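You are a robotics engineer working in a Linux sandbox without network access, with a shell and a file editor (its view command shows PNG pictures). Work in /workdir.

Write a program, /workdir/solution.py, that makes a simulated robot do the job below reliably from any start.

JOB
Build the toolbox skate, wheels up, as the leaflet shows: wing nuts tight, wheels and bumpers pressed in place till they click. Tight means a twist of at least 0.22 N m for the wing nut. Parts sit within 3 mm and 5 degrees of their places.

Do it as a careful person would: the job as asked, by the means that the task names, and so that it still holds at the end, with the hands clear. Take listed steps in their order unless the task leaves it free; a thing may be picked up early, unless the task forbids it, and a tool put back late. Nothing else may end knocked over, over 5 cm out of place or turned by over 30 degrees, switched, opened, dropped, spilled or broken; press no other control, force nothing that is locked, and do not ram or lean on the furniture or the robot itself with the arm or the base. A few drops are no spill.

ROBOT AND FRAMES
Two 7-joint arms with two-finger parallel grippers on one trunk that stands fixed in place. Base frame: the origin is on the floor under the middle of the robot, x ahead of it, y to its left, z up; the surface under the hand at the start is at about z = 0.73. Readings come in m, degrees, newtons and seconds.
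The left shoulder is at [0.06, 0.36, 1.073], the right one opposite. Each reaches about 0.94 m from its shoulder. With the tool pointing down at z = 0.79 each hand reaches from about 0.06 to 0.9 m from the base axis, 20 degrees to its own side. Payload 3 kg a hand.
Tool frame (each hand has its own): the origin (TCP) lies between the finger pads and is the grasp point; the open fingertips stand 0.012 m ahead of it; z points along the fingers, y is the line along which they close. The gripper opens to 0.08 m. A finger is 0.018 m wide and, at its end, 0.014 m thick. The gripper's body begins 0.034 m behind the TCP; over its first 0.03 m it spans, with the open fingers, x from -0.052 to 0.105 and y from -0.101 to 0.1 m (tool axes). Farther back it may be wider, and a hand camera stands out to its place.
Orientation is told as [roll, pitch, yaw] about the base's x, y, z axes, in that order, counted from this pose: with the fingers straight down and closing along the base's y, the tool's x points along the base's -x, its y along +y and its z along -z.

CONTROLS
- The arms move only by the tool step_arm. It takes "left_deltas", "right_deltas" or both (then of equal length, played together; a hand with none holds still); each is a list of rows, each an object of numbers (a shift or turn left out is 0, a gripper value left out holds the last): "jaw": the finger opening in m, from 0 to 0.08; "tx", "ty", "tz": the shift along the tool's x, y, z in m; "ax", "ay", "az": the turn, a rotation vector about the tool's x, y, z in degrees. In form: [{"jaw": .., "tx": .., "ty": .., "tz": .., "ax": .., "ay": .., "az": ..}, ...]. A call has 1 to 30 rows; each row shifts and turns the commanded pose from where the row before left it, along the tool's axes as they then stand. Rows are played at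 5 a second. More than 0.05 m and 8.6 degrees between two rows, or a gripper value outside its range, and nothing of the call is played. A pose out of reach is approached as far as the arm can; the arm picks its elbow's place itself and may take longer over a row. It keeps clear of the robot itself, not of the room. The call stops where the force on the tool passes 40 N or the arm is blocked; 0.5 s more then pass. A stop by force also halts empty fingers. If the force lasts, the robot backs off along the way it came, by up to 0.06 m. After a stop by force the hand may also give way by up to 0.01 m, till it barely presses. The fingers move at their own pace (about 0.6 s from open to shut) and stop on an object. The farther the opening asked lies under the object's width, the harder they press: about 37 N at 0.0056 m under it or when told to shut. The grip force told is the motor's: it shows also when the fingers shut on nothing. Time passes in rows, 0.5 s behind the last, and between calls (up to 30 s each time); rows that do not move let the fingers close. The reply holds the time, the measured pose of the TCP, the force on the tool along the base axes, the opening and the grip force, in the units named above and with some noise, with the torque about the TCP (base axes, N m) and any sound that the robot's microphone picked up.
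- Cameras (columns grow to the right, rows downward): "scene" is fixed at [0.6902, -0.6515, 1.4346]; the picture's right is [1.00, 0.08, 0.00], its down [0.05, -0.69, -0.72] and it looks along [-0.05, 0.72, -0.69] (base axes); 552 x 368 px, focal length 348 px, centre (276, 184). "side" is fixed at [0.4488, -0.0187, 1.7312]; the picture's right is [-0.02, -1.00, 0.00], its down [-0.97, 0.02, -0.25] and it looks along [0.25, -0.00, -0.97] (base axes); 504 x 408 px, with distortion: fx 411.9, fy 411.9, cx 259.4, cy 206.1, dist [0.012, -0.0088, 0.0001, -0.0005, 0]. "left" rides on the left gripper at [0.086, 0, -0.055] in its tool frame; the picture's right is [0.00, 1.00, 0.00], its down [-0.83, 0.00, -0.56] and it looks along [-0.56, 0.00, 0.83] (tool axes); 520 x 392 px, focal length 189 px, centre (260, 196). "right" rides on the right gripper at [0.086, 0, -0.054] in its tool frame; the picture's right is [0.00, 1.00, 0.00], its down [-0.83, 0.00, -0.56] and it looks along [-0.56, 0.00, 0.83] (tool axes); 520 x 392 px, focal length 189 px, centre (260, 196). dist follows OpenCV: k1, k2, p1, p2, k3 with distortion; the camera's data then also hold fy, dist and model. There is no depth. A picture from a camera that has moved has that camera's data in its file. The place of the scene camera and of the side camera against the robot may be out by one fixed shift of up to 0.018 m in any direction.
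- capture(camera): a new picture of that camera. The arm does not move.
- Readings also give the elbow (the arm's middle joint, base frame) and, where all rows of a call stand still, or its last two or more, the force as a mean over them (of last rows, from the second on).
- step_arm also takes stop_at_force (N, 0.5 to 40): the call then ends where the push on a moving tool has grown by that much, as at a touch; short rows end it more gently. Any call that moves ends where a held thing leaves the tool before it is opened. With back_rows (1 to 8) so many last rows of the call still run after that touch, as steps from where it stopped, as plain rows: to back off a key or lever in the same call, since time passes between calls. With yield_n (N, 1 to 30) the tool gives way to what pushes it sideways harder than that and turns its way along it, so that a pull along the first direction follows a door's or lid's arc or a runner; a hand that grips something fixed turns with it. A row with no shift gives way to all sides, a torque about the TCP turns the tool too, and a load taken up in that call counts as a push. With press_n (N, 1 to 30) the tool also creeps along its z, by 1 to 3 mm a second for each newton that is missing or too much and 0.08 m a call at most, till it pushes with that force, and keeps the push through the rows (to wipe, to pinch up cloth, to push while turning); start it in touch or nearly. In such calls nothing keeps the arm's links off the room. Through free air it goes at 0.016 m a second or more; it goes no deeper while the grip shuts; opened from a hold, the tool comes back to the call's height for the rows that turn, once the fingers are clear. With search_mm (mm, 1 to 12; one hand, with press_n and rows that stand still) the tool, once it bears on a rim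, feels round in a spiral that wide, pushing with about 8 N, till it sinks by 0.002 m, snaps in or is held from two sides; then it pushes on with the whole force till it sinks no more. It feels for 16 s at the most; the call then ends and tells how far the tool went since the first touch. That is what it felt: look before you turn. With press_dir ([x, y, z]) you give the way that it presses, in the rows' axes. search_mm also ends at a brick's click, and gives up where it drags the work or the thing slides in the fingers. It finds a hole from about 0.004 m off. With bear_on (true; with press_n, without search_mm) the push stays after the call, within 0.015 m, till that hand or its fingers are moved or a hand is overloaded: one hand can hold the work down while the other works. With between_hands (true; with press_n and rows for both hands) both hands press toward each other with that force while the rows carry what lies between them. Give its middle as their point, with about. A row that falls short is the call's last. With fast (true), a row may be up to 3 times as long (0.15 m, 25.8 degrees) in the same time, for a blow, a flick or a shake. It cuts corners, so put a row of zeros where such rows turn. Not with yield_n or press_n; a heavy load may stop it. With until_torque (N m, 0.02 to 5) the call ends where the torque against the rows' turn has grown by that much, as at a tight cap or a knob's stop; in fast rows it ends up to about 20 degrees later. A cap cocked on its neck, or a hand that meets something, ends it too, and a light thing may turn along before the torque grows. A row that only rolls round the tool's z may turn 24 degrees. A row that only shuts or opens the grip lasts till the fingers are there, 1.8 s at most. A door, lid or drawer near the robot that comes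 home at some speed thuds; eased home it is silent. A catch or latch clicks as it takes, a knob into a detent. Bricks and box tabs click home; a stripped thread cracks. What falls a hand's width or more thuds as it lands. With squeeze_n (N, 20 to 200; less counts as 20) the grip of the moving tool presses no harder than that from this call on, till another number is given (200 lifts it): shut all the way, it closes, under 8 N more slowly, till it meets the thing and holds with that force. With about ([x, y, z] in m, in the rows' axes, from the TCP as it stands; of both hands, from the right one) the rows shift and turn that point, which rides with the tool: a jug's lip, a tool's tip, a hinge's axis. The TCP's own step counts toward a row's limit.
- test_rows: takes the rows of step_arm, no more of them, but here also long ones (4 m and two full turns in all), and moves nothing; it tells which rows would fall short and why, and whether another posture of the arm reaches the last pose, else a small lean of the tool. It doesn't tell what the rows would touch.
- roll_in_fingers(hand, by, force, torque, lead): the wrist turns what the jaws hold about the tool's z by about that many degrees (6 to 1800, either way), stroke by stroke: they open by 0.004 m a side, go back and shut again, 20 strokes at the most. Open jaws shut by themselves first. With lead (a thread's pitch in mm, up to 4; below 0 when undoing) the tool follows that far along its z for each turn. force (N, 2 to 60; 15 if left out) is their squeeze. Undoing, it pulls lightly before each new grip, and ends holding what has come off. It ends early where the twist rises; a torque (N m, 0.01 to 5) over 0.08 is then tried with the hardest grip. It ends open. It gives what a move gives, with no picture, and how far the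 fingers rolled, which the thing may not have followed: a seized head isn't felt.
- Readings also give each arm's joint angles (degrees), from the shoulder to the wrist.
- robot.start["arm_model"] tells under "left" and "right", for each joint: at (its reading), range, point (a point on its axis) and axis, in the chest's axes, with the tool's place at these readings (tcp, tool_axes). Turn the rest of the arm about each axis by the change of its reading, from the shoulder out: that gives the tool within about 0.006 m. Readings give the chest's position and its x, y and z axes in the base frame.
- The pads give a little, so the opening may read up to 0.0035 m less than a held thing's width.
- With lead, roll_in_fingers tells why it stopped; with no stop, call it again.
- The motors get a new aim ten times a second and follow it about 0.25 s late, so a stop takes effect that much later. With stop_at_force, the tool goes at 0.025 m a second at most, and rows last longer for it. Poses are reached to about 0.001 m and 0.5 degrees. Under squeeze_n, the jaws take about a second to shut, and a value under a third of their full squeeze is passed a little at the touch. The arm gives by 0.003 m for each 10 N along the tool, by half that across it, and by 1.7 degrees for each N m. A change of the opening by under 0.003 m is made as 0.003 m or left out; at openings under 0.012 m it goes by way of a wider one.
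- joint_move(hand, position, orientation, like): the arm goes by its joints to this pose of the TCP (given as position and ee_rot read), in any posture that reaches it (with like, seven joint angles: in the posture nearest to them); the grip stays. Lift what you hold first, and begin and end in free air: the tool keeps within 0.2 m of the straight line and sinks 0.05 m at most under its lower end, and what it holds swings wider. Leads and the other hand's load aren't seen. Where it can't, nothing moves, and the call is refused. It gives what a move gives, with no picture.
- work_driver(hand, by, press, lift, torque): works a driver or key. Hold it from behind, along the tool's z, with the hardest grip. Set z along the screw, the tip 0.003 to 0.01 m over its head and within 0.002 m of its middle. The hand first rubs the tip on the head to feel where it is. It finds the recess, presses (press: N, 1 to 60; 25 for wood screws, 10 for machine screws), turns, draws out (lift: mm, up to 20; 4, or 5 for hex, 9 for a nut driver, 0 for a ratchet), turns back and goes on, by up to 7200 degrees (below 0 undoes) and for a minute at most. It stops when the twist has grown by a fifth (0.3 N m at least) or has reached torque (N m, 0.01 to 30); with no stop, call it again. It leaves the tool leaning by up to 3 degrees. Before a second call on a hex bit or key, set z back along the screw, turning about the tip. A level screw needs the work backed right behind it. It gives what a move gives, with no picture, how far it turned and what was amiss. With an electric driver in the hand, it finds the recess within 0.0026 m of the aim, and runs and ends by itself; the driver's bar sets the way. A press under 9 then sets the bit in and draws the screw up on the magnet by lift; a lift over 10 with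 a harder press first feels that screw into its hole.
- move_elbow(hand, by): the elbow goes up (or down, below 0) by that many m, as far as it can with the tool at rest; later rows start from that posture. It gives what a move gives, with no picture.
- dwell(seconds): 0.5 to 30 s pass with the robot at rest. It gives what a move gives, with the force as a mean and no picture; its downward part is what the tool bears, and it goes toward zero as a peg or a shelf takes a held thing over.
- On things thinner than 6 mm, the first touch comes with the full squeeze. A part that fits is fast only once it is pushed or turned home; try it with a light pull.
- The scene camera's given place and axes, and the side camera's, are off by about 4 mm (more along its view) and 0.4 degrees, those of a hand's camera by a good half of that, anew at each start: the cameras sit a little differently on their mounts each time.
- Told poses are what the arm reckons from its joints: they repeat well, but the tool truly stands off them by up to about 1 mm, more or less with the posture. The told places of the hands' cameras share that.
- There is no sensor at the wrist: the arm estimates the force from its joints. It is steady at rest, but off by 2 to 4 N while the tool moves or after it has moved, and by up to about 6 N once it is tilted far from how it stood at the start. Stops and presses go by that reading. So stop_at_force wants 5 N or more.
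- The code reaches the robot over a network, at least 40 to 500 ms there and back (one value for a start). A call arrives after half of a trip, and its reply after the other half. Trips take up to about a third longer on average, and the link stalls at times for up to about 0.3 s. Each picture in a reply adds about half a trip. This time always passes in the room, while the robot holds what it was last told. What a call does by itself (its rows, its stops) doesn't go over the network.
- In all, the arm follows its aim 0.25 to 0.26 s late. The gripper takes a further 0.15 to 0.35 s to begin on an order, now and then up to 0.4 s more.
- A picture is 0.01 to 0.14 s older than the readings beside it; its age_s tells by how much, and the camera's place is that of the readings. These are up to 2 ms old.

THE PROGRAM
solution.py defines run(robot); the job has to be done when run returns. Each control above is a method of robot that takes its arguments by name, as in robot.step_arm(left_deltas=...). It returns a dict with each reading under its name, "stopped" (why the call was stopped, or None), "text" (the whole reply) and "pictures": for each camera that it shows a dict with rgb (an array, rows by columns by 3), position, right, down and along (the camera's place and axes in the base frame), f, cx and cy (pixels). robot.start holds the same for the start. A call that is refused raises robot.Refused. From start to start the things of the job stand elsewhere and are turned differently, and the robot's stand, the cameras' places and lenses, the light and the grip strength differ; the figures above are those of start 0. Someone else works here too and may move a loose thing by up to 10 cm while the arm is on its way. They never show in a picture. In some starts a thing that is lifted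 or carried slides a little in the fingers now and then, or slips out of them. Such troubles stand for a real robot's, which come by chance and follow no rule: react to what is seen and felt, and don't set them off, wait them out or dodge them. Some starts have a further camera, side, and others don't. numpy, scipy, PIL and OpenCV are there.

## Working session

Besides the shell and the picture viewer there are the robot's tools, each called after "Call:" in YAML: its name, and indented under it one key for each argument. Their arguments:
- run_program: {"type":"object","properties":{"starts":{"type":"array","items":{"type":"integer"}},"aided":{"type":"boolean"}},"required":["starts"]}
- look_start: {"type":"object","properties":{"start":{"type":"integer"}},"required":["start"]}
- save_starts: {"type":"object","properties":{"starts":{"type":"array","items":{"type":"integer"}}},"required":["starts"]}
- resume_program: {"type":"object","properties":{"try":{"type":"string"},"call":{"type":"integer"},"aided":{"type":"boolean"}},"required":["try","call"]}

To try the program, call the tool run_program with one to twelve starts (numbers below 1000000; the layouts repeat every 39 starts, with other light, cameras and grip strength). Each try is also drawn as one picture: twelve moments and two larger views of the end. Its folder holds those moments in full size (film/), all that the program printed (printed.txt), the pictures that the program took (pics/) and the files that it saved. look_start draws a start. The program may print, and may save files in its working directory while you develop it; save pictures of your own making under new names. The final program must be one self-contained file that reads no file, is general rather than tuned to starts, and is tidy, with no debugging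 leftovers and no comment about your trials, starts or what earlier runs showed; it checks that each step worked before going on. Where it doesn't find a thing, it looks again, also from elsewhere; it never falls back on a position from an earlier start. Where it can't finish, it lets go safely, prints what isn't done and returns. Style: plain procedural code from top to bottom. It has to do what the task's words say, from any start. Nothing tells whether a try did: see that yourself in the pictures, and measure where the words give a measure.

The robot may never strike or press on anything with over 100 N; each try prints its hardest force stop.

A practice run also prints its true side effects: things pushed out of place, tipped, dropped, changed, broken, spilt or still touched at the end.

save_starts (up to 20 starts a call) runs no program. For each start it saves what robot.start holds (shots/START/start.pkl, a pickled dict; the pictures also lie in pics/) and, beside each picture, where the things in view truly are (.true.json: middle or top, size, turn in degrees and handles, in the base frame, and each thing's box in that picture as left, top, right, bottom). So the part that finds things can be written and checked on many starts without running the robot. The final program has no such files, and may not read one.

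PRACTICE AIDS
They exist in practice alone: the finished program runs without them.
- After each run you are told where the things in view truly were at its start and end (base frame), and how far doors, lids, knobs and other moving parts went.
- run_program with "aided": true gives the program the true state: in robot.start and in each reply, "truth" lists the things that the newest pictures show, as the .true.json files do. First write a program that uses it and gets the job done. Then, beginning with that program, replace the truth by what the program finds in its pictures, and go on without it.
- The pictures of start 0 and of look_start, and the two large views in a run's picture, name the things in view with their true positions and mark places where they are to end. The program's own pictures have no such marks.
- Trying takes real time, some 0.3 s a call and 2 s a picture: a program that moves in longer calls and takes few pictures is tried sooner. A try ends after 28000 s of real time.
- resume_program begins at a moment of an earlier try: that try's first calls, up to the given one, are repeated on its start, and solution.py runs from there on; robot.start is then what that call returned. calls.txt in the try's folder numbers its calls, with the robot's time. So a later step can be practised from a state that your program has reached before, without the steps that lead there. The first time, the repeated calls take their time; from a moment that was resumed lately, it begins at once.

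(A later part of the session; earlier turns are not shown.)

```bash
cd /workdir; cat src/f_plan.py
```

```text
# ---------------------------------------------------------------- choosing grips

def grip(centre, width, tilt=0, closing=0, back=0, mounts=False, base=np.eye(4)):
    """The tool's pose on a part: closing along its y, or turned from there, and tilted about that line."""
    pose = base @ frame(np.array(centre) * MM, pitch=tilt, yaw=closing) @ DOWN @ frame((0, 0, -back * MM))
    return dict(pose=pose, held=pose, width=width * MM, span=width * MM, mounts=mounts, slant=0.35, rough=False, dips=False)


def tip_depth(tilt):
    """How far under the TCP the tilted fingers end (mm)."""
    return 12 * np.cos(np.radians(tilt)) + 9 * abs(np.sin(np.radians(tilt)))


def low_grip(width, tilt, closing=0, mounts=False, base=np.eye(4)):
    """A grip with the fingertips just over the part's foot."""
    return grip((0, 0, tip_depth(tilt) + 2.5), width, tilt, closing, 0, mounts, base)


def leaning_grip(tilt, closing, lean):
    """A grip on a fork's cheeks from one side, for more reach; the fork rights itself as the jaws shut."""
    straight_on = grip((0, 0, 20), 36, tilt, closing, mounts=True)
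    pose = frame((0, 0, 24.5 * MM), roll=lean) @ frame(pitch=tilt, yaw=closing) @ DOWN
    return dict(straight_on, pose=pose, span=42 * MM)


TILTS = (0, 8, -8, 16, -16, 24, -24, 32, -32, 40, -40, 48, -48)
GRIPS = {
    # By the cheeks, under their slots unless it takes more reach, and by the tail of a fork that lies on its side.
    "fork": [grip((0, 0, 19.5), 36, tilt, closing, 4.5 * (abs(tilt) > 35), abs(tilt) < 35) for closing in (0, 180) for tilt in TILTS]
    + [leaning_grip(tilt, closing, lean) for closing in (0, 180) for tilt in (0, 16, -16) for lean in (15, -15)]
    + [dict(grip((0, 0, 0), 3.5, 0, closing, base=frame((-0.042, 0.013 * side, 1.75 * MM), roll=-90 * side)),
            span=8 * MM, slant=0.6) for side in (1, -1) for closing in (0, 180)],
    # By the hub, by the wing tips, askew so that the jaws turn it, and across a nut on its side, however it rolls.
    "wing nut": [low_grip(17, tilt, 0, tilt == 0) for tilt in TILTS] + [low_grip(35, tilt, 90) for tilt in TILTS]
    + [dict(low_grip(17, tilt), pose=low_grip(17, tilt, closing)["pose"], span=26 * MM)
       for tilt in TILTS[:1] + TILTS[5:] for closing in (15, -15, 30, -30, 45, -45)]
    + [dict(grip((0, tip_depth(90 - tilt) - 6.8, 11), 35, k * tilt, k * 90), rough=True, dips=True)
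       for tilt in (70, 80, 90) for k in (1, -1)],
    # By the sides over the axle, and across the tread.
    "wheel": [grip((0, 0, 22.5), 23, closing=90, mounts=True, base=frame(pitch=90))]
    + [grip((0, 0, 0), 50, tilt, 0, 3, abs(tilt) > 75) for tilt in TILTS + (53, -53, 58, -58, 68, -68, 80, -80, 90)],
    # Across the rim, from a face and from the side.
    "bumper": [low_grip(34, tilt, 0, abs(tilt) < 35, frame((0, 0, -7 * MM))) for tilt in TILTS + (56, -56)]
    + [grip((0, 0, 0), 34, 90)],
}

# How to let go of a part: (cost, pose at that moment, pose it falls into, turns about the vertical).
# A cost of 20 or more means that it has to be turned over further.
RELEASES = {
    "fork": [(0, resting("fork"), resting("fork"), range(0, 360, 45))]
    + [(2, resting("fork", roll=55 * k, height=7), resting("fork"), range(0, 360, 90)) for k in (1, -1)]
    + [(6, resting("fork", pitch=55 * k), resting("fork"), range(0, 360, 90)) for k in (1, -1)],
    "wing nut": [(0, resting("wing nut"), resting("wing nut"), range(0, 180, 45))]
    + [(cost, resting("wing nut", roll=roll), resting("wing nut"), range(0, 360, 60)) for cost, roll in ((2, 30), (4, 39))]
    + [(20, resting("wing nut", roll=90), resting("wing nut", roll=90), range(0, 360, 60))],
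    "wheel": [(cost, resting("wheel", pitch=pitch), resting("wheel", pitch=pitch), yaws)
              for cost, pitch, yaws in ((0, 90, range(0, 180, 30)), (20, 0, [0]))],
    "bumper": [(cost, resting("bumper", pitch=pitch), resting("bumper", pitch=pitch), yaws)
               for cost, pitch, yaws in ((0, 0, [0]), (20, 90, range(0, 180, 45)))],
}


def backed(pose, by):
    """The tool's pose on its way in: higher, with the pads staying in their planes."""
    return shifted(pose, unit((0, 0, 1) - pose[:3, 1] * pose[2, 1]) * by)


def squared(kind, pose):
    """The same part with its frame chosen, and small errors removed, so that the jaws can close level."""
    if kind in ("wheel", "bumper") and pose[2, 2] < 0:
        pose = pose @ frame(roll=180)
    tilt, heading = tilt_of(pose), np.degrees(np.arctan2(pose[1, 2], pose[0, 2]))
    if kind == "wing nut" and 65 < tilt < 115:
        return frame(pose[:3, 3], roll=90, yaw=heading + 90)
    if kind in ("fork", "wing nut"):
        return frame(pose[:3, 3], yaw=yaw_of(pose)) if tilt < 4 else pose
    tilt = next((level for level in (0, 90) if abs(tilt - level) < 5), tilt)
    return frame(pose[:3, 3], pitch=tilt, yaw=heading if tilt else 0)


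def grip_options(hand, kind, pose, room, among=None, purpose="take"):
    """For each grip with which the hand can take, put or mount a part at this pose: (cost, tool pose, jaw opening)."""
    threading = purpose == "mount" and kind == "wing nut"
    turned = pose @ (SPINS if threading else SYMMETRIES[kind])
    spin_now = state["reply"][hand + "_joint angles"][6]
    options = {}
    for number in range(len(GRIPS[kind])) if among is None else among:
        choice = state["grips"][kind][number]
        if purpose == "mount" and not choice["mounts"]:
            continue
        poses = turned @ choice["pose" if purpose == "take" else "held"]
        poses = poses[(poses[:, 2, 2] < -0.5) & (abs(poses[:, 2, 1]) < choice["slant"])]
        if not len(poses):
            continue
        spin = posture(hand, poses)[3]
        costs = (strain(hand, poses) + (180 - tilt_of(poses)) / (20 if purpose == "mount" else 30)
                 + 8 * np.minimum(abs(poses[:, 2, 1]), 0.35) + abs(spin - spin_now) / 400)
        if threading:
            middle = spin - 90 * state["spin sense"][hand]
            costs += strain(hand, poses @ frame(yaw=180)) + ((middle - np.mean(state["spin range"][hand])) / 40) ** 2
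        for i in np.argsort(costs):
            if costs[i] >= options.get(number, (np.inf,))[0]:
                break
            for spare, extra in ((12 * MM, 0), (7 * MM, 0.7)):
                opening = min(choice["span" if purpose == "take" else "width"] + spare, 0.08)
                way_in = [backed(poses[i], back) for back in ((0, 0.015, 0.03) if abs(poses[i, 2, 1]) > 0.05 else (0,))]
                gap = clearance(hand, np.array(way_in), hand_boxes(opening), room).min()
                cost = costs[i] + extra + max(5 * MM - gap, 0) / (2.5 * MM)
                if gap > 0.5 * MM and cost < options.get(number, (np.inf,))[0]:
                    options[number] = (cost, poses[i], opening)
                if gap > 3 * MM or gap < -3 * MM:
                    break
    return options


def free_spots(kind, room):
    """Places on the bare table, the roomiest and handiest first."""
    bare = state["table"] & (room["heights"] < TABLE + 1 * MM)
    free = cv2.distanceTransform(bare.astype(np.uint8), cv2.DIST_L2, 5) * CELL
    handy = norm((GRID - (state["deck"][0, 3] - 0.16, state["deck"][1, 3] / 2)) * (1, 0.6), axis=2)
    merit = (1 + np.minimum(free, 0.11) - 0.25 * handy) * (free > (0.07 if kind == "fork" else 0.05))
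    return peaks(merit, 14, 55, 0.5)


def plan_set_down(part, hand, takes, mounts):
    """Where to set a part down with one of the grips in takes, so that it is best taken again."""
    kind = part["kind"]
    room = make_room(things_about(part))
    spots = free_spots(kind, room)
    best = None
    for rank, release, rest, yaws in RELEASES[kind]:
        for order, (x, y) in enumerate(spots):
            if best and best["cost"] < rank + 0.25 * order + 3:
                break
            for yaw in yaws:
                place = frame((x, y, 0), yaw=yaw)
                puts = grip_options(hand, kind, place @ release, room, takes, "put")
                if not puts:
                    continue
                number = min(puts, key=lambda n: puts[n][0] + takes[n][0])
                cost = rank + 0.25 * order + puts[number][0] + takes[number][0]
                if best and cost > best["cost"]:
                    continue
                cost += onward_cost(kind, place @ rest, room, mounts) if rank < 20 else upending_cost(kind, place @ rest, room)
                if not best or cost < best["cost"]:
                    best = dict(cost=cost, part=part, hand=hand, grip=number, take=takes[number], put=puts[number],
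                                place=None, release=place @ release, rest=place @ rest)
    return best


def onward_cost(kind, pose, room, mounts):
    """What it costs to take a part from here and mount it."""
    costs = [15]
    for hand in HANDS:
        places = [options for (own, _), options in mounts.items() if own == hand]
        takes = grip_options(hand, kind, pose, room, {number for options in places for number in options})
        costs += [takes[n][0] + options[n][0] for options in places for n in options if n in takes]
    return min(costs)


def upending_cost(kind, pose, room):
    """What it costs to take a part from here with a grip tilted enough to turn it over."""
    steep = [n for n, choice in enumerate(GRIPS[kind]) if choice["dips"] or 0.55 < abs(choice["pose"][2, 2]) < 0.7]
    return min([15] + [option[0] for hand in HANDS for option in grip_options(hand, kind, pose, room, steep).values()])


def mount_options(kind):
    room = make_room(things_about())
    return {(hand, place): grip_options(hand, kind, state["deck"] @ PLACES[kind][place], room, purpose="mount")
            for hand in HANDS for place in range(4) if place not in state["mounted"][kind]}


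# Points by which a part can be pinched (mm).
PINCH_POINTS = {"fork": np.vstack([box((-8, 8), (-16.4, 16.4), (24, 33)), box((-60, -35), (-10, 10), [1.75])]),
                "wing nut": np.array([(0, 0, 6), (13, 0, 13), (-13, 0, 13)]),
                "wheel": box([0], [0], (-4, 4)), "bumper": box([0], [0], (-3, 3))}


def body_points(kind):
    """Points on a part's edges and all through it."""
    body = SHAPES[kind]
    grid = box(*(np.arange(low + 1 * MM, high, 3 * MM) for low, high in zip(body["corners"].min(0), body["corners"].max(0))))
    depth = np.min([(grid @ planes[:, :3].T + planes[:, 3]).max(1) for planes in body["planes"]], axis=0)
    points = np.vstack([body["samples"][:, :3], grid[(depth < 0) & (depth > -3 * MM)]])
    return points[np.unique(np.rint(points / (4 * MM)), axis=0, return_index=True)[1]]


def rate_pinches(hand, part, room, values):
    """Costs and tool poses of pinches. Each is given as tilt, lean, heading, the place of its pinch point
    between the jaws and their opening (mm), and the number of that point."""
    kind = part["kind"]
    _, lean, _, x, y, z, opening, number = values.T
    points = PINCH_POINTS[kind][number.astype(int)]
    poses = np.tile(np.eye(4), (len(values), 1, 1))
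    poses[:, :3, :3] = Rotation.from_euler("yxz", values[:, :3], degrees=True).as_matrix() @ DOWN[:3, :3]
    poses[:, :3, 3] = apply(part["pose"], points * MM) - (poses[:, :3, :3] @ values[:, 3:6, None])[..., 0] * MM
    costs = (strain(hand, poses) + (180 - tilt_of(poses)) / 30 + abs(lean) / 20 + (x / 5) ** 2 + abs(y) / 10
             + (np.maximum(z - 2, 0) / 5) ** 2 + opening / 80)
    _, closing, along = (part["pose"][:3, :3].T @ poses[:, :3, :3]).transpose(2, 1, 0)
    costs += 5 * abs(closing[2]) * norm(closing[:2], axis=0)
    if kind in ("fork", "wing nut"):
        costs += 4 * abs(closing[0] * closing[1]) + 20 * np.maximum(along[2] - 0.2, 0)
    if kind == "fork":  # It is taken by the faces of its sheet: the slanted edges would squeeze it out.
        costs[abs(np.where(points[:, 2] < 5, closing[2], closing[1])) < 0.74] = np.inf
    costs[(abs(x) > 7) | (abs(y) > opening / 2 - 2) | (z > 9.5) | (z < -6) | (opening > 80) | (opening < 14)
          | (abs(lean) > 33) | (tilt_of(poses) < 120)] = np.inf
    body = apply(part["pose"], body_points(kind))
    costs[np.flatnonzero(np.isfinite(costs))[2500:]] = np.inf
    for i in np.flatnonzero(np.isfinite(costs)):
        boxes = hand_boxes(opening[i] * MM)
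        on_way_in = np.vstack([apply(inv(backed(poses[i], back)), body) for back in (0, 0.012, 0.024)])
        gaps = np.array([box_gaps(boxes[:5], on_way_in).min(), clearance(hand, poses[i][None], boxes, room)[0]])
        costs[i] += np.maximum(4.5 * MM - gaps, 0).sum() / (1.5 * MM) + 100 * (gaps < (1 * MM, -8 * MM)).any()
    return costs, poses


def plan_pinch(part, mounts):
    """For a part that no usual grip suits: a rough pinch, found by a random search, to set it down in the open."""
    kind, room = part["kind"], make_room(things_about(part))
    chance = np.random.default_rng(len(state["failures"]) + state["searches"][kind])
    low, high = np.array([(-56, -33, 0, -6, -22, -4, 18, 0), (56, 33, 360, 6, 22, 9, 80, len(PINCH_POINTS[kind]))])
    for hand in sorted(HANDS, key=lambda hand: norm(state["shoulder"][hand] - part["pose"][:3, 3])):
        values = chance.uniform(low, high, (60000, 8))
        for spread in np.linspace(0.15, 0.02, 20):
            best = values[np.argsort(rate_pinches(hand, part, room, values)[0])[:25]]
            near = np.repeat(best, 14, axis=0) + chance.normal(size=(350, 8)) * spread * (110, 50, 110, 12, 44, 13, 50, 0)
            values = np.vstack([best, near])
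        cost, pose, opening = min(zip(*rate_pinches(hand, part, room, values), values[:, 6] * MM), key=lambda pinch: pinch[0])
        if cost < 100:
            on_part = inv(squared(kind, part["pose"])) @ pose
            state["grips"][kind].append(dict(grip((0, 0, 0), opening / MM - 9), pose=on_part, held=on_part, slant=0.6, rough=True))
            plan = plan_set_down(part, hand, {len(state["grips"][kind]) - 1: (cost, pose, opening)}, mounts)
            if plan:
                return plan
    return None


def plan_among(parts, mounts):
    """The best errand with one of these parts: straight to a place, or else to a better spot on the table."""
    direct, indirect = [], []
    for part in parts:
        room, failed = make_room(things_about(part)), failures_at(part)
        for hand in HANDS:
            takes = {n: (cost + 3 * failed.count((hand, n)), *rest) for n, (cost, *rest)
                     in grip_options(hand, part["kind"], squared(part["kind"], part["pose"]), room).items()}
            extra = 2 * len(failed) + 20 * max(0.45 - part["score"], 0) + 0.5 * parked(hand)
            if takes:
                indirect.append((min(option[0] for option in takes.values()) + extra, extra, part, hand, takes))
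            for (own, place), puts in mounts.items():
                sole = not mounts[HANDS[hand == "left"], place]
                way = distance(part["pose"], state["deck"] @ PLACES[part["kind"]][place])
                direct += [dict(cost=takes[n][0] + puts[n][0] + extra - 1.5 * sole + 2 * way, part=part, hand=hand, grip=n,
                                take=takes[n], put=puts[n], place=place) for n in puts if own == hand and n in takes]
    best = min(direct, key=lambda plan: plan["cost"], default=None)
    detour = 3.5 + 2 * max(state["moves"] - 1, 0)
    for least, extra, part, hand, takes in sorted(indirect, key=lambda item: item[0])[:3]:
        if not best or best["cost"] > least + detour + 2:
            plan = plan_set_down(part, hand, takes, mounts)
            if plan and (not best or plan["cost"] + extra + detour < best["cost"]):
                best = dict(plan, cost=plan["cost"] + extra + detour)
    return best


def plan_next(kind):
    """The next errand for a kind. Parts that fell on the deck come first, as they may be in the way;
    then far parts, while the arms can still reach low over the deck."""
    mounts = mount_options(kind)
    parts = [part for part in state["loose"] if part["kind"] == kind]
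    fresh = [part for part in parts if len(failures_at(part)) < 3]
    fallen = [part for part in fresh if over_deck(middle_of(kind, part["pose"]), 0)]
    far = [part for part in fresh if all(norm((part["pose"][:3, 3] - state["shoulder"][hand])[:2]) > 0.8 for hand in HANDS)]
    for some in (fallen, far, fresh, parts) if any(mounts.values()) else ():
        plan = plan_among(some, mounts) if some is not parts else None
        for part in some:
            plan = plan or plan_pinch(part, mounts)
        if plan:
            return plan
    return None


def plan_clearing(kind):
    """An errand that takes a loose part of another kind out of the way of this kind's parts and places."""
    points = [middle_of(kind, part["pose"]) for part in state["loose"] if part["kind"] == kind]
    points += [(state["deck"] @ PLACES[kind][i])[:3, 3] for i in range(4) if i not in state["mounted"][kind]]
    others = [(norm(points - middle_of(part["kind"], part["pose"]), axis=1).min(), part)
              for part in state["loose"] if part["kind"] != kind]
    for apart, part in sorted(others, key=lambda item: item[0]):
        plan = apart < 0.09 and (plan_among([part], {}) or plan_pinch(part, {}))
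        if plan:
            return plan
    return None
```

```bash
cd /workdir; cat src/a_shapes.py src/b_vision.py
```

```text
"""Builds the toolbox skate in the leaflet's order: forks, wing nuts, wheels, corner bumpers.

The parts are found by fitting their outlines to the pictures of the hand cameras. Each is taken with
a grip that also suits its place on the deck; where there is none, it is set down and taken afresh.
Poses are 4 x 4 matrices in the base frame. Lengths are in m, but the parts' dimensions are in mm.
"""
from itertools import combinations

import cv2
import numpy as np
from scipy.spatial import ConvexHull
from scipy.spatial.transform import Rotation

MM = 0.001
TABLE = 0.73
DECK_TOP = TABLE + 8 * MM
HANDS = ("left", "right")
KINDS = ("fork", "wing nut", "wheel", "bumper")
inv = np.linalg.inv
norm = np.linalg.norm

# What is known of the robot and the room; filled in as the job goes on.
state = {}


class Failed(Exception):
    """A step did not work; it may be tried again."""


# ---------------------------------------------------------------- poses

def frame(position=(0, 0, 0), roll=0, pitch=0, yaw=0):
    pose = np.eye(4)
    pose[:3, :3] = Rotation.from_euler("xyz", [roll, pitch, yaw], degrees=True).as_matrix()
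    pose[:3, 3] = position
    return pose


def twist(shift_and_turn):
    pose = np.eye(4)
    pose[:3, :3] = cv2.Rodrigues(np.array(shift_and_turn[3:6], float))[0]
    pose[:3, 3] = shift_and_turn[:3]
    return pose


def shifted(pose, shift):
    pose = pose.copy()
    pose[..., :3, 3] += shift
    return pose


def raised(pose, height):
    return shifted(pose, (0, 0, height))


def apply(pose, points):
    return points @ pose[:3, :3].T + pose[:3, 3]


def distance(a, b):
    return norm(a[..., :3, 3] - b[..., :3, 3], axis=-1)


def angle(a, b):
    trace = (a[..., :3, :3] * b[..., :3, :3]).sum((-1, -2))
    return np.degrees(np.arccos(np.clip((trace - 1) / 2, -1, 1)))


def yaw_of(pose):
    return np.degrees(np.arctan2(pose[1, 0], pose[0, 0]))


def tilt_of(poses):
    """How far the z axis is from pointing up (degrees)."""
    return np.degrees(np.arccos(np.clip(poses[..., 2, 2], -1, 1)))


def unit(vectors):
    return vectors / np.maximum(norm(vectors, axis=-1, keepdims=True), 1e-12)


DOWN = frame(pitch=180)


# ---------------------------------------------------------------- shapes

def box(x, y, z):
    return np.array([(i, j, k) for i in x for j in y for k in z], float)


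def prism(outline, y):
    return np.array([(x, j, z) for x, z in outline for j in y], float)


def ring(radius, z, centre=(0, 0), n=24):
    a = np.arange(n) * 2 * np.pi / n
    return np.c_[centre[0] + radius * np.cos(a), centre[1] + radius * np.sin(a), np.full(n, z)]


def lathe(profile, centre=(0, 0), n=24):
    return np.vstack([ring(radius, z, centre, n) for radius, z in profile])


def shape(solids, marks=(), step=1.5):
    """A body of convex solids, with its edges sampled. Marks are (closed line, normal's z) on its faces."""
    solids = [np.array(corners, float) * MM for corners in solids]
    edges, planes = [], []
    for corners in solids:
        hull = ConvexHull(corners)
        planes.append(np.unique(hull.equations.round(6), axis=0))
        for i, triangle in enumerate(hull.simplices):
            for k, j in enumerate(hull.neighbors[i]):
                first, second = hull.equations[i, :3], hull.equations[j, :3]
                if j > i and first @ second < 0.9999:
                    edges.append((*corners[np.delete(triangle, k)], first, second, first @ second < 0.7))
    for line, up in marks:
        line = np.array(line, float) * MM
        edges += [(a, b, (0, 0, up), (0, 0, up), True) for a, b in zip(line, np.roll(line, 1, axis=0))]
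    samples = []
    for a, b, first, second, sharp in edges:
        length = norm(b - a) / (step * MM)
        n = max(1, round(length))
        samples += [np.r_[a + (b - a) * (i + 0.5) / n, unit(b - a), first, second, sharp, length / n]
                    for i in range(n)]
    samples = np.array(samples)
    touched = sum((samples[:, :3] @ p[:, :3].T + p[:, 3]).max(1) < 0.05 * MM for p in planes)
    corners = np.vstack(solids)
    return dict(solids=solids, planes=planes, samples=samples[touched < 2], corners=corners,
                middle=(corners.min(0) + corners.max(0)) / 2)


def fork_shape():
    """Origin: under the axle, at the locating hole; x points away from the tail."""
    solids = [box((-72, 20), (-18, 18), (0, 3.5))]
    for side in (1, -1):
        cheek = (side * 14.8, side * 18)
        solids.append(prism([(-20, 3.5), (20, 3.5), (15, 30.5), (-15, 30.5)], cheek))
        for k in (1, -1):
            prong = [(15, 30.5), (11, 43), (7, 43), (4.5, 39.8), (4.5, 30.5)]
            solids.append(prism([(k * x, z) for x, z in prong], cheek))
    return shape(solids, [(ring(4.55, z, (x, 0), 16), up) for x in (0, -58) for z, up in ((3.5, 1), (0, -1))], 2)


def nut_shape():
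    """Origin: the middle of the foot; the wings lie along x."""
    wing = [(8.4, 0.6), (17.4, 11.4), (16.9, 18.4), (12.25, 18.6), (6.1, 9)]
    solids = [lathe([(8.3, 0), (8.3, 9.5)])] + [prism([(k * x, z) for x, z in wing], (-1.55, 1.55)) for k in (1, -1)]
    return shape(solids, [(ring(4.4, 9.5, n=16), 1), (ring(4.4, 0, n=16), -1)], 1.2)


def wheel_shape():
    """Origin: the middle; the axle lies along z."""
    tread = [(22 + 3 * np.cos(a), k * (8 + 3 * np.sin(a))) for a in np.radians([0, 30, 60, 90]) for k in (1, -1)]
    solids = [lathe(tread, n=48), lathe([(3.75, -20), (3.75, 20)], n=12)]
    return shape(solids, [(ring(17.7, k * 11.2, n=36), k) for k in (1, -1)], 2.5)


def bumper_shape():
    """Origin: the middle; either face may be up."""
    body = lathe([(14, -7), (17, -4.5), (17, 4.5), (14, 7)], n=48)
    return shape([body], [(ring(5.35, 7 * k, n=16), k) for k in (1, -1)], 2)


def deck_shape():
    """Origin: the middle of the top; the long side lies along y."""
    corners = [(i, j) for i in (1, -1) for j in (1, -1)]
    solids = [np.vstack([lathe([(12, 0), (12, -4)], (63 * i, 158 * j)) for i, j in corners])]
    for i, j in corners:
        for x, y, radius, height in ((41, 55, 4, 13.5), (41, 113, 3.5, 8.3), (63, 158, 5, 12.3)):
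            solids.append(lathe([(radius, 0), (radius, height - 1), (radius - 1, height)], (i * x, j * y), 12))
    return shape(solids, step=2.5)


def leaflet_shape():
    """Origin: the middle of the lower edge; x runs up the sheet. The marks are its panels and a dark drawing."""
    panels = [(8, 139, -201, -49.5), (8, 139, 101, 201), (139, 269, -201, -101), (139, 269, 0, 101), (37, 93, -192, -58)]
    marks = [([(a, c, 0), (b, c, 0), (b, d, 0), (a, d, 0)], 1) for a, b, c, d in panels]
    return shape([box((0, 299), (-210, 210), (-1, 0))], marks, 6)


SHAPES = {
    "fork": fork_shape(),
    "wing nut": nut_shape(),
    "wheel": wheel_shape(),
    "bumper": bumper_shape(),
    "deck": deck_shape(),
    "tray": shape([box((-28, 28), (-130, 130), (0, 5))]
                  + [box((16 * k, 28 * k), (-130, 130), (5, 12)) for k in (1, -1)], step=5),
    "leaflet": leaflet_shape(),
}


def resting(kind, roll=0, pitch=0, height=0):
    """The pose of a part that rests, turned like this, on the table at the base frame's origin."""
    pose = frame(roll=roll, pitch=pitch)
    middle = apply(pose, SHAPES[kind]["middle"])
    lowest = apply(pose, SHAPES[kind]["corners"])[:, 2].min()
    return shifted(pose, (-middle[0], -middle[1], TABLE + height * MM - lowest))


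def middle_of(kind, pose):
    return apply(pose, SHAPES[kind]["middle"])


def finger_solids(opening):
    """The two fingers in the tool frame, in m."""
    finger = np.vstack([box((-9.5, 9.5), (0, 14), [12]), box((-10.5, 10.5), (0, 16), [-9]),
                        box((-13, 13), (0, 28), [-36])]) * MM
    return [(finger + (0, opening / 2, 0)) * (1, k, 1) for k in (1, -1)]


# ---------------------------------------------------------------- pictures

def told_camera(picture):
    u, _, v = np.linalg.svd(np.array([picture["right"], picture["down"], picture["along"]]).T)
    pose = np.eye(4)
    pose[:3, :3], pose[:3, 3] = u @ v, picture["position"]
    return pose


def camera(view):
    return view["told"] @ state["mount error"][view["hand"]]


def to_pixels(view, points):
    """Points in the camera's frame as (column, row)."""
    return view["centre"] + view["f"] * points[..., :2] / np.maximum(points[..., 2:], 0.005)


def project(view, points):
    return to_pixels(view, apply(inv(camera(view)), points))


def pixel_values(image, pixels):
    """The image at these pixels; zero outside it."""
    columns = np.clip(np.rint(pixels[..., 0]), -1, image.shape[1]).astype(int)
    rows = np.clip(np.rint(pixels[..., 1]), -1, image.shape[0]).astype(int)
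    inside = (columns >= 0) & (columns < image.shape[1]) & (rows >= 0) & (rows < image.shape[0])
    return image[rows * inside, columns * inside] * inside


def silhouette(view, solids, margin=0):
    """The pixels that convex solids (base frame) cover."""
    mask = np.zeros(view["lab"].shape[:2], np.uint8)
    to_camera = inv(camera(view))
    for corners in solids:
        corners = apply(to_camera, corners)
        if corners[:, 2].min() > 0.01:
            outline = cv2.convexHull(np.rint(to_pixels(view, corners) * 8).astype(np.int32))
            cv2.fillConvexPoly(mask, outline, 1, shift=3)
    return cv2.dilate(mask, disc(margin)) > 0


def disc(radius):
    size = 2 * int(round(radius)) + 1
    return cv2.getStructuringElement(cv2.MORPH_ELLIPSE, (size, size))


def solids_at(kind, pose):
    return [apply(pose, corners) for corners in SHAPES[kind]["solids"]]


def make_view(picture, hand, opening):
    """Prepares a picture: its colours, how strong its edges are in 12 directions, and its unhidden part."""
    rgb = picture["rgb"].astype(np.float32)
    lab = cv2.GaussianBlur(cv2.cvtColor(rgb / 255, cv2.COLOR_RGB2Lab), (0, 0), 0.6)
    log = np.log(cv2.GaussianBlur(rgb, (0, 0), 0.8) + 4)
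    across = cv2.Sobel(lab, cv2.CV_32F, 1, 0) / 4
    down = cv2.Sobel(lab, cv2.CV_32F, 0, 1) / 4
    grain = np.median(np.sqrt((across ** 2 + down ** 2).sum(2)))
    slopes = [norm(across * np.float32(np.cos(a)) + down * np.float32(np.sin(a)), axis=2)
              for a in np.arange(12) * np.pi / 12]
    edges = [(255 * np.maximum(slopes[i] - slopes[i - 6], 0) / (slopes[i] + slopes[i - 6] + 3 * grain + 1)).astype(np.uint8)
             for i in range(12)]
    told = told_camera(picture)
    view = dict(hand=hand, told=told, tool=told @ inv(state["mount"][hand]), f=picture["f"], lab=lab, grain=grain,
                centre=np.array([picture["cx"], picture["cy"]]) - 0.5, edges=np.array(edges),
                warm=log[..., 0] - log[..., 2], red=log[..., 0] - log[..., 1], light=log.mean(2), opening=opening)
    mask_hand(view)
    return view


def mask_hand(view):
    palm = box((-21, 21), (-102, 102), (-34.5, -60)) * MM
    solids = [apply(view["tool"], corners) for corners in finger_solids(view["opening"]) + [palm]]
    view["clear"] = ~silhouette(view, solids, 2 if view["hand"] in state["calibrated"] else 12)
    view["clear"][:4] = view["clear"][:, :4] = view["clear"][:, -4:] = False


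def add_colours(view):
    """Marks the pixels that have each kind's colour, judged against the table's own."""
    warm, red, deck_light = state["table colour"][view["hand"]]
    plain = (abs(view["warm"] - warm - 0.025) < 0.08) & (abs(view["red"] - red) < 0.06) & view["clear"]
    small = cv2.resize(np.dstack([plain * (view["warm"] - warm), plain]), None, fx=0.125, fy=0.125,
                       interpolation=cv2.INTER_AREA)
    drift = cv2.resize(cv2.GaussianBlur(small, (0, 0), 5), plain.shape[::-1])
    warm = view["warm"] - warm - drift[..., 0] / (drift[..., 1] + 0.05)
    red = view["red"] - red
    orange = (warm > 0.45) & (red > 0.45)
    yellow = (red < 0.4) & (warm > 2.5 * red)
    steel = (warm < -0.08) & (warm > -0.5) & (abs(red + 0.03) < 0.12) & (view["light"] > deck_light + 0.2)
    view["colour"] = {"fork": steel, "wing nut": yellow & (warm > 0.28), "wheel": orange, "bumper": yellow & (warm > 0.5),
                      "tray": (warm > 0.25) & ~orange,
                      "table": (warm > -0.07) & (warm < 0.25) & (abs(red) < 0.12)}


def hiding(view, things):
    """A copy of the view without the pixels that these (kind, pose) cover."""
    solids = [corners for kind, pose in things for corners in solids_at(kind, pose)]
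    return dict(view, clear=view["clear"] & ~silhouette(view, solids, 2))


# ---------------------------------------------------------------- fitting outlines

def visible_edges(kind, eye):
    """The edge samples of a shape that are seen from a point in its frame: points, directions, weights."""
    samples = SHAPES[kind]["samples"]
    sight = eye - samples[:, :3]
    first, second = (sight * samples[:, 6:9]).sum(1) > 0, (sight * samples[:, 9:12]).sum(1) > 0
    samples = samples[(first != second) | (first & (samples[:, 12] > 0))]
    for planes in SHAPES[kind]["planes"]:
        depth = samples[:, :3] @ planes[:, :3].T + planes[:, 3] + 0.15 * MM
        rate = (eye - samples[:, :3]) @ planes[:, :3].T
        crossing = -depth / np.where(abs(rate) < 1e-12, 1e-12, rate)
        samples = samples[np.where(rate < 0, crossing, 0).max(1) >= np.where(rate >= 0, crossing, 1).min(1)]
    return samples[:, :3], samples[:, 3:6], samples[:, 13]


def outline(view, kind, pose):
    """The edges that the view should show: model points, pixels, normals in the picture, weights."""
    to_camera = inv(camera(view)) @ pose
    points, directions, weights = visible_edges(kind, inv(to_camera)[:3, 3])
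    in_camera = apply(to_camera, points)
    pixels = to_pixels(view, in_camera)
    along = to_pixels(view, apply(to_camera, points + directions * 0.1 * MM)) - pixels
    weights = weights * np.minimum(norm(along, axis=1) * in_camera[:, 2] / (view["f"] * 0.1 * MM), 1)
    ahead = in_camera[:, 2] > 0.02
    return points[ahead], pixels[ahead], unit(along[ahead, ::-1] * (-1, 1)), weights[ahead]


def direction_bins(normals):
    return np.rint(np.arctan2(normals[:, 1], normals[:, 0]) * 12 / np.pi).astype(int) % 12


def nearest_edges(view, pixels, normals, reach):
    """How far along each normal the picture's own edge lies, and how sure that is."""
    steps = np.arange(-reach - 1, reach + 1.01, 0.5)
    along = normals[:, ::-1] * (-1, 1)
    profile = 0
    for aside in (-0.8, 0, 0.8):
        at = (pixels[:, None] + steps[:, None] * normals[:, None] + aside * along[:, None]).astype(np.float32)
        profile = profile + cv2.remap(view["lab"], at[..., 0], at[..., 1], cv2.INTER_CUBIC,
                                      borderMode=cv2.BORDER_REPLICATE) / 3
    slope, steps = norm(profile[:, 2:] - profile[:, :-2], axis=2), steps[1:-1]
    peaks = (slope[:, 1:-1] >= slope[:, :-2]) & (slope[:, 1:-1] > slope[:, 2:])
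    merit = peaks * np.sqrt(slope[:, 1:-1]) * np.exp(-0.5 * (steps[1:-1] / (0.6 * reach)) ** 2)
    best, each = merit.argmax(1) + 1, np.arange(len(merit))
    a, b, c = slope[each, best - 1], slope[each, best], slope[each, best + 1]
    offsets = steps[best] + 0.25 * (a - c) / np.minimum(a - 2 * b + c, -1e-6)
    return offsets, peaks.any(1) * b ** 2 / (b ** 2 + (2 + view["grain"]) ** 2)


def fit(kind, start, views, spread, reaches=(4, 3, 2, 2, 1.5), axes=np.eye(4)):
    """Moves a shape till its edges meet those of the views.

    Spread tells how far it may be off: three shifts (mm) along and three turns (degrees) about the axes.
    With six more values the mount of the views' camera is corrected as well.
    """
    spread = np.maximum(spread, 0.01) * np.resize([MM] * 3 + [np.pi / 180] * 3, len(spread))
    pivot = shifted(axes, middle_of(kind, start) - axes[:3, 3])
    local = inv(pivot) @ start
    hand = views[0]["hand"]
    mount = state["mount error"][hand]
    x = np.zeros(len(spread))
    nudges = np.vstack([np.zeros(len(x)), np.eye(len(x)) * 1e-5])
    for reach in reaches:
        poses = np.array([pivot @ twist(x + nudge) @ local for nudge in nudges])
        mounts = np.array([inv(twist((x + nudge)[6:])) @ twist(x[6:]) if len(x) > 6 else np.eye(4) for nudge in nudges])
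        rates, offsets, weights = [], [], []
        for view in views:
            points, pixels, normals, weight = outline(view, kind, poses[0])
            seen = pixel_values(view["clear"], pixels)
            if seen.any():
                offset, sure = nearest_edges(view, pixels[seen], normals[seen], reach)
                moved = np.array([to_pixels(view, apply(m, points[seen])) for m in mounts @ inv(camera(view)) @ poses])
                rates.append(((moved[1:] - moved[0]) * normals[seen]).sum(2).T / 1e-5)
                offsets.append(offset)
                weights.append(weight[seen] * sure)
        if not rates:
            break
        rates, offsets, weights = np.vstack(rates), np.concatenate(offsets), np.concatenate(weights)
        change = np.zeros(len(x))
        for _ in range(6):
            weighted = rates.T * weights / (1 + ((offsets - rates @ change) * 3 / reach) ** 2) ** 2
            change = np.linalg.solve(weighted @ rates + np.diag(spread ** -2), weighted @ offsets - x / spread ** 2)
        x = x + change
        if len(x) > 6:
            state["mount error"][hand] = mount @ twist(x[6:])
    return pivot @ twist(x) @ local


def edge_support(view, kind, pose):
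    """How well the view shows the shape's edges there (0 to 1), and the share of them that it can show."""
    _, pixels, normals, weights = outline(view, kind, pose)
    seen = pixel_values(view["clear"], pixels)
    if not seen.any():
        return 0.0, 0.0
    pixels, normals = pixels[seen], normals[seen]
    offsets, _ = nearest_edges(view, pixels, normals, 2)
    at = np.clip(np.rint(pixels + offsets[:, None] * normals).astype(int), 0, np.array(view["clear"].shape[::-1]) - 1)
    strength = view["edges"][direction_bins(normals), at[:, 1], at[:, 0]]
    support = np.minimum(strength / 100, 1) / (1 + (offsets / 1.1) ** 4)
    return np.average(support, weights=weights[seen] + 1e-9), weights[seen].sum() / (weights.sum() + 1e-9)


def colour_support(view, kind, pose):
    """How well the shape's silhouette there agrees with a patch of the kind's colour (0 to 1)."""
    body = silhouette(view, solids_at(kind, pose))
    colour = view["colour"][kind]
    inner = body & view["clear"]
    if not inner.any():
        return 0.0
    near, far = (cv2.dilate(body.astype(np.uint8), disc(radius)) > 0 for radius in (2, 5))
    rim = far & ~near & view["clear"]
    filled = min(colour[inner].mean() / (0.48 if kind in ("wheel", "fork") else 0.75), 1)
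    return filled * (1 - colour[rim].sum() / max(rim.sum(), 1))


def support(kind, pose, views, coloured=True):
    """How surely the views show the shape there (0 to 1); zero if they show too little of the place."""
    total = weight = 0
    for view in views:
        edges, share = edge_support(view, kind, pose)
        if share > 0.25:
            total += share * edges * (np.sqrt(colour_support(view, kind, pose)) if coloured else 1)
            weight += share
    return total / weight if weight > 0.3 else 0.0


def match(kind, poses, views, radius, step, plane=np.eye(3)[:2]):
    """Slides each pose over a patch of a plane and gives its best place, the best matches first."""
    ticks = np.arange(-radius, radius + 1e-6, step) * MM
    shifts = np.array([(x, y) for x in ticks for y in ticks]) @ plane
    found = []
    for view in views:
        if "soft edges" not in view:
            soft = [cv2.GaussianBlur(cv2.dilate(np.minimum(edge, 150), disc(1)), (0, 0), 0.8) for edge in view["edges"]]
            view["soft edges"] = np.array(soft)
    for pose in poses:
        total, weight = np.zeros(len(shifts)), np.zeros(len(shifts))
        for view in views:
            points, _, normals, weights = outline(view, kind, pose)
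            some = slice(0, None, 1 + len(points) // 120)
            to_camera = inv(camera(view))
            moved = apply(to_camera @ pose, points[some]) + (shifts @ to_camera[:3, :3].T)[:, None]
            at = np.clip(np.rint(to_pixels(view, moved)), 0, np.array(view["clear"].shape[::-1]) - 1).astype(int)
            seen = view["clear"][at[..., 1], at[..., 0]]
            weights = weights[some] / (weights[some].sum() + 1e-9)
            total += (view["soft edges"][direction_bins(normals[some]), at[..., 1], at[..., 0]] * seen) @ weights
            weight += seen @ weights
        scores = total / (weight + 0.15 * len(views))
        found.append((scores.max(), shifted(pose, shifts[scores.argmax()])))
    return [pose for _, pose in sorted(found, key=lambda item: -item[0])]
```

```bash
cd /workdir/w; cat lg.py; cat logger.py; cat tail.py; cat build.sh; head -c 7000 ../runs/038_start147/notes.txt
```

```text
exec(open('dev.py').read())
run=sys.argv[1];a,b=int(sys.argv[2]),int(sys.argv[3])
L=readlog(run)
for n,name,k,r in L:
    if not a<=n<=b or name in('note',): continue
    if name=='capture': print(n,'capture',k['camera'],r.get('time_s'));continue
    if name=='start': continue
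    h='left' if ('left_deltas' in k or k.get('hand')=='left') else 'right'
    rows=k.get(h+'_deltas',[])
    o={x:y for x,y in k.items() if 'deltas' not in x}
    j=[round(x['jaw'],4) for x in rows if 'jaw' in x]
    print(n,'%.1f'%r['time_s'],name[:4],h[0],len(rows),j or '',o or '',np.array(r[h+'_position']),np.round(r[h+'_ee_rot']),'F',np.round(r[h+'_force']),'T',np.round(r[h+'_torque'],2),'w',r[h+'_gripper_width'],r[h+'_finger_force'],'J',np.round(r[h+'_joint angles']).astype(int) if len(sys.argv)>4 else '',(r['stopped'] or '')[:90],r.get('heard') or '')


import pickle as _pk, zlib as _zl
class Logged:
    def __init__(s, robot):
        s.r = robot; s.start = robot.start; s.Refused = robot.Refused; s.n = 0; s.f = open('log.pkl', 'wb')
        s.put('start', {}, robot.start)
    def put(s, name, k, r):
        r = dict(r); r.pop('text', None) if name == 'capture' else None
        r['pictures'] = {c: dict(p, rgb=cv2.imencode('.png', p['rgb'])[1]) for c, p in (r.get('pictures') or {}).items() if c in HANDS}
        _pk.dump((s.n, name, k, r), s.f); s.f.flush()
    def note(s, what):
        _pk.dump((s.n, 'note', _zl.compress(_pk.dumps(what)), {}), s.f); s.f.flush()
    def __getattr__(s, name):
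        def f(**k):
            r = getattr(s.r, name)(**k); s.n += 1; s.put(name, k, r); return r
        return f


def note(*words):
    def f(w):
        if isinstance(w, (float, np.floating)): return '%.2f' % w
        if isinstance(w, (np.ndarray, tuple, list)) and len(w) and isinstance(w[0], (float, np.floating)):
            return '[' + ' '.join(('%.3f' if words[0] in ('PLAN', 'spot') else '%.1f') % x for x in w) + ']'
        return str(w).replace('\n', ' ')[:70]
    print('%d %.0fs' % (state['robot'].n, state['reply']['time_s']), *map(f, words), file=state['robot'].txt, flush=True)
    if words[0] in ('PLAN', 'FAILED', 'LOOK'):
        state['robot'].note({k: v for k, v in state.items() if k not in ('robot', 'reply', 'bare')})
    if words[0] in ('FAILED', 'LOOK'):
        state['robot'].bad += 1
        if state['robot'].bad > MAXBAD: raise SystemExit('too many failures')


MAXBAD = 14
_run = run
def run(robot):
    robot = Logged(robot); robot.txt = open('notes.txt', 'w'); robot.bad = 0
    try: _run(robot)
    except SystemExit as e: print(e)
    print({k: len(v) for k, v in state['mounted'].items()}, 'failures', robot.bad)
#!/bin/bash
# build.sh tail-files...
cd /workdir; cat src/[a-y]_*.py > solution.py
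for f in "$@"; do cat $f >> solution.py; done
python3 -m py_compile solution.py && wc -l solution.py
18 34s PLAN fork left 0 13 1.28 [0.660 0.314 0.752]
20 58s refind fork 0.75 [0.2 0.2 0.1] 0.22
22 62s grip fork 36.00 27.40 [0.3 -0.6 -0.5]
24 66s in hand fork 0.87 [0.9 0.4 0.0 -0.0 -0.9 -0.0] 0.87 [0.6 0.4 0.3 -0.0 -0.9 -0.0]
24 66s deck [0.7 0.6] [-0.2 0.6 0.1]
27 71s fork over 1.53
29 73s hangs 0.19
30 73s deck [0.8 0.6] [-0.2 0.1 -0.0]
30 73s seat fork 0.65 [-0.4 -1.8 0.0]
30 73s PLAN fork left 1 0 1.18 [0.768 0.531 0.752]
32 77s refind fork 0.84 [-0.9 -1.6 0.2] 0.03
35 83s grip fork 36.00 26.50 [-0.4 0.6 -0.2]
38 90s in hand fork 0.87 [0.2 0.5 0.7 -0.0 -0.1 0.0] 0.87 [0.1 0.5 0.9 -0.0 -0.0 0.0]
38 90s deck [0.9 0.4] [-0.3 0.6 0.2]
40 94s fork over 0.86
42 96s hangs 0.21
43 96s deck [0.9 0.5] [-0.4 0.3 0.2]
43 96s seat fork 0.74 [-0.1 0.1 0.0]
43 96s PLAN fork right 3 13 1.36 [0.442 0.289 0.752]
45 108s elbow -37.52 [32.8 63.8 37.6 70.4 -40.0 58.4 -66.4]
46 110s elbow -11.82 [49.1 56.8 12.1 72.1 -12.7 52.2 -78.0] [-1.0 -0.0 1.7]
47 110s refind fork 0.84 [-1.3 0.1 0.1] 0.30
49 115s grip fork 36.00 26.70 [0.2 -0.6 -0.8]
51 120s in hand fork 0.88 [0.7 0.2 0.1 -0.0 -1.0 -0.0] 0.91 [-0.1 0.2 0.9 -0.0 -0.7 -0.0]
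51 120s deck [0.7 0.5] [-1.2 -0.2 0.3]
55 125s fork over -0.82
57 127s hangs 0.22
58 127s deck [0.8 0.6] [-1.2 -0.3 0.2]
58 127s seat fork 0.78 [-0.2 0.4 0.0]
58 127s PLAN fork left 2 14 2.35 [0.584 0.409 0.752]
59 133s unwind [-5.5 -7.3 -34.4 140.5 -5.4 45.6 -25.8]
60 134s unwound [-36.8 -6.3 -3.0 140.7 -0.7 45.3 -29.2]
62 137s refind fork 0.76 [-0.1 0.1 0.1] 0.06
64 142s grip fork 36.00 27.50 [-0.0 0.3 -0.4]
67 149s in hand fork 0.22 [1.3 0.5 -0.0 0.0 -0.1 -0.0] 0.85 [-0.9 0.4 -18.3 -0.1 -2.7 -0.2]
67 149s deck pushed? 0.08 0.51 [-4.1 -21.3 -0.2] 5.31
71 152s in hand fork 0.23 [-0.4 0.9 -0.1 0.0 -0.0 -0.0] 0.82 [-16.0 0.2 3.3 0.0 20.4 0.1]
71 152s deck pushed? 0.57 0.88 [-1.0 -4.6 0.7] 0.49
74 154s in hand fork 0.33 [-0.3 0.9 -0.1 -0.0 -0.1 -0.1] 0.85 [-12.3 -0.2 3.4 0.0 20.1 -0.0]
74 154s deck [0.7 0.5] [-0.3 -0.6 -0.3]
74 154s FAILED the fork has slid too far in the fingers
76 159s in hand fork 0.70 [0.1 0.0 0.6 -0.0 0.6 0.1] 0.92 [-1.3 0.0 1.5 0.0 3.5 0.1]
79 174s set down fork True 0.55
81 176s hangs 0.13
81 176s PLAN fork left 2 14 1.42 [0.460 0.015 0.751]
83 179s refind fork 0.80 [0.3 -0.1 0.1] 0.16
85 183s grip fork 36.00 27.50 [-0.7 0.6 -1.1]
86 186s FAILED stopped in row 14 (left hand): the held thing left the tool; the comma
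88 188s hangs 0.26
92 194s spot fork [0.538 0.125 0.738] 0.67
97 205s elbow 26.45 [-21.1 33.5 44.4 127.8 -42.9 34.5 -164.4]
98 206s elbow 8.59 [7.7 24.5 17.0 130.3 -15.3 26.9 -182.8] [-0.4 -0.6 0.5]
99 206s tumbled 0.40 0.38 [541.2 94.3 754.6] 9.34
99 206s spot fork [0.543 0.082 0.738] 0.67
105 219s tumbled 0.74 0.16 [551.9 92.0 746.7] 115.77
105 219s PLAN fork left None 42 2.68 [0.539 0.094 0.752]
107 246s refind fork 0.77 [0.1 -0.2 0.1] 0.30
109 250s grip fork 36.40 27.20 [-0.0 -0.4 0.7]
112 260s set down fork False 1.02
114 262s hangs 0.17
118 268s spot fork [0.445 0.002 0.738] 0.73
118 268s PLAN fork right 2 0 1.57 [0.445 0.013 0.752]
119 275s unwind [-1.6 -7.6 -38.3 140.4 -6.4 46.1 -25.0]
120 277s unwound [-38.5 -6.2 -1.3 140.5 -0.4 45.6 -29.2]
122 282s refind fork 0.85 [-1.5 0.5 0.1] 0.11
124 286s grip fork 36.00 27.40 [0.3 0.0 -0.2]
127 290s in hand fork 0.14 [-0.1 -0.6 -0.0 -0.0 0.0 -0.0] 0.23 [-23.3 -0.6 -8.3 -0.0 36.8 -0.1]
127 290s deck pushed? 0.21 0.31 [-13.9 17.5 -0.1] 9.83
127 290s deck [0.2 0.2] [-0.2 0.4 0.0]
130 292s FAILED the arm fell short
132 297s in hand fork 0.22 [0.1 -0.1 0.0 -0.0 0.0 0.0] 0.87 [-5.3 0.5 -17.3 0.1 -1.4 -0.1]
136 303s set down fork True 1.24
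138 305s hangs 0.31
138 305s PLAN fork right 2 0 0.96 [0.460 0.015 0.751]
140 307s refind fork 0.83 [-0.3 1.4 0.2] 0.67
143 312s grip fork 36.00 26.90 [-0.4 0.1 0.4]
145 315s in hand fork 0.88 [-1.3 0.3 0.4 -0.0 -0.1 -0.0] 0.88 [-1.3 0.2 0.4 0.0 0.0 -0.1]
145 315s deck pushed? 0.16 0.28 [-15.5 4.3 0.0] 9.29
145 315s deck [0.2 0.2] [0.2 0.4 0.0]
148 321s fork over 0.15
150 322s hangs 0.28
151 322s deck pushed? 0.16 0.35 [22.8 10.5 -0.1] 8.15
151 322s deck [0.2 0.4] [0.6 -0.2 -0.1]
151 322s seat fork 0.45 [-1.2 0.7 -0.0]
151 322s PLAN wing nut left 3 0 1.30 [0.503 -0.173 0.740]
153 335s elbow 26.66 [25.4 51.9 29.7 89.8 -32.1 46.9 -68.5]
154 336s elbow 11.79 [38.8 47.7 13.5 90.7 -14.5 43.4 -77.8] [0.1 -0.4 -0.2]
155 336s refind wing nut 0.83 [1.1 0.6 -0.0] 0.62
157 340s grip wing nut 16.20 27.30 [0.2 0.5 -0.0]
159 346s in hand wing nut 0.71 [1.6 0.4 0.2 0.0 0.0 -0.0] 0.73 [0.8 0.5 0.8 0.0 0.8 -0.1]
159 346s deck pushed? 0.13 0.31 [13.9 12.2 -0.0] 0.15
159 346s deck [0.1 0.5] [0.0 -0.3 0.0]
163 350s nut over 13.87
164 356s nut turned None -0.53 [0.9 17.1 7.0]
165 357s pulled 4.50 [3.4 10.0 -1.6]
169 361s in hand wing nut 0.40 [1.1 0.3 0.1 0.1 0.0 -21.0] 0.70 [6.8 0.2 -0.1 3.9 -18.2 -23.6]
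169 361s deck pushed? 0.14 0.28 [12.2 12.8 -0.1] 0.49
169 361s deck [0.1 0.5] [0.4 -0.2 0.1]
169 361s FAILED the wing nut has slid too far in the fingers
171 365s in hand wing nut 0.66 [-0.1 -0.2 0.1 -0.0 -0.1 -0.0] 0.69 [-0.6 -0.2 0.4 -0.0 1.2 0.3]
173 371s set down wing nut True -0.88
174 373s PLAN wing nut left 3 0 1.24 [0.460 0.015 0.739]
176 377s refind wing nut 0.55 [-1.8 -0.4 -0.0] 11.81
179 382s grip wing nut 15.80 26.70 [0.8 -0.4 -0.4]
181 385s in hand wing nut 0.70 [0.7 0.5 0.1 0.1 -0.1 -12.3] 0.72 [0.1 0.5 0.5 -0.1 1.4 -12.2]
181 385s deck pushed? 0.13 0.25 [12.8 8.6 0.0] 2.49
181 385s deck [0.1 0.5] [0.2 -0.2 0.1]
184 389s nut over 10.30
185 394s nut turned None -0.50 [8.1 11.1 7.6]
186 395s pulled 2.40 [5.1 10.5 -1.1]
190 400s in hand wing nut 0.51 [1.2 0.7 0.1 -0.0 -0.1 -12.7] 0.64 [0.6 0.3 2.0 1.0 -8.7 -10.7]
190 400s deck pushed? 0.13 0.26 [21.6 7.9 -0.1] 6.36
190 400s deck [0.1 0.5] [0.5 -0.7 0.0]
190 400s FAILED the wing nut has slid too far in the fingers
192 403s in hand wing nut 0.59 [0.1 -0.1 0.0 -0.0 0.1 -0.4] 0.64 [2.0 -0.3 -1.3 0.0 -3.9 0.8]
194 406s set down wing nut False 0.90
199 414s spot wing nut [0.463 0.015 0.739] 0.73
199 414s PLAN wing nut left 3 0 1.38 [0.463 0.015 0.740]
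201 419s refind wing nut 0.76 [0.2 -0.1 -0.0] 0.14
203 423s grip wing nut 16.20 27.40 [-0.4 -0.1 -0.7]
205 426s in hand wing nut 0.47 [1.0 -1.1 0.1 0.0 0.0 6.2] 0.70 [-1.1 0.3 2.7 -0.0 0.5 0.1]
205 426s deck pushed? 0.13 0.24 [20.5 15.4 -0.0] 5.84
205 426s deck [0.1 0.5] [0.3 0.5 0.1]
208 430s nut over 12.72
209 435s nut turned stopped in row 21 (left hand): the force on the tool passed its limit  0.62 [-0.8 0.6 1.4]
210 436s pulled 7.80 [-0.6 -0.4 0.0]
214 440s in hand wing nut 0.67 [0.6 0.2 0.0 0.0 -0.0 -2.2] 0.72 [1.5 0.2 -0.5 0.0 -1.9 -2.3]
214 440s deck pushed? 0.13 0.24 [22.2 8.9 -0.0] 7.27
214 440s deck [0.1 0.5] [0.3 0.0 0.1]
216 443s nut over 12.13
217 446s search [-2.6 3.1 -0.3] stopped in row 1 (left hand): it sank and bears again, or is held from 
218 452s nut turned None -1.77 [-1.1 6.4 6.6]
219 453s pulled 5.30 [-0.9 2.0 -0.2]
223 458s in hand wing nut 0.75 [-0.3 -0.1 0.1 0.0 -0.0 -1.6] 0.75 [-0.1 -0.1 -0.1 0.0 0.2 -1.6]
223 458s deck pushed? 0.11 0.24 [1
```

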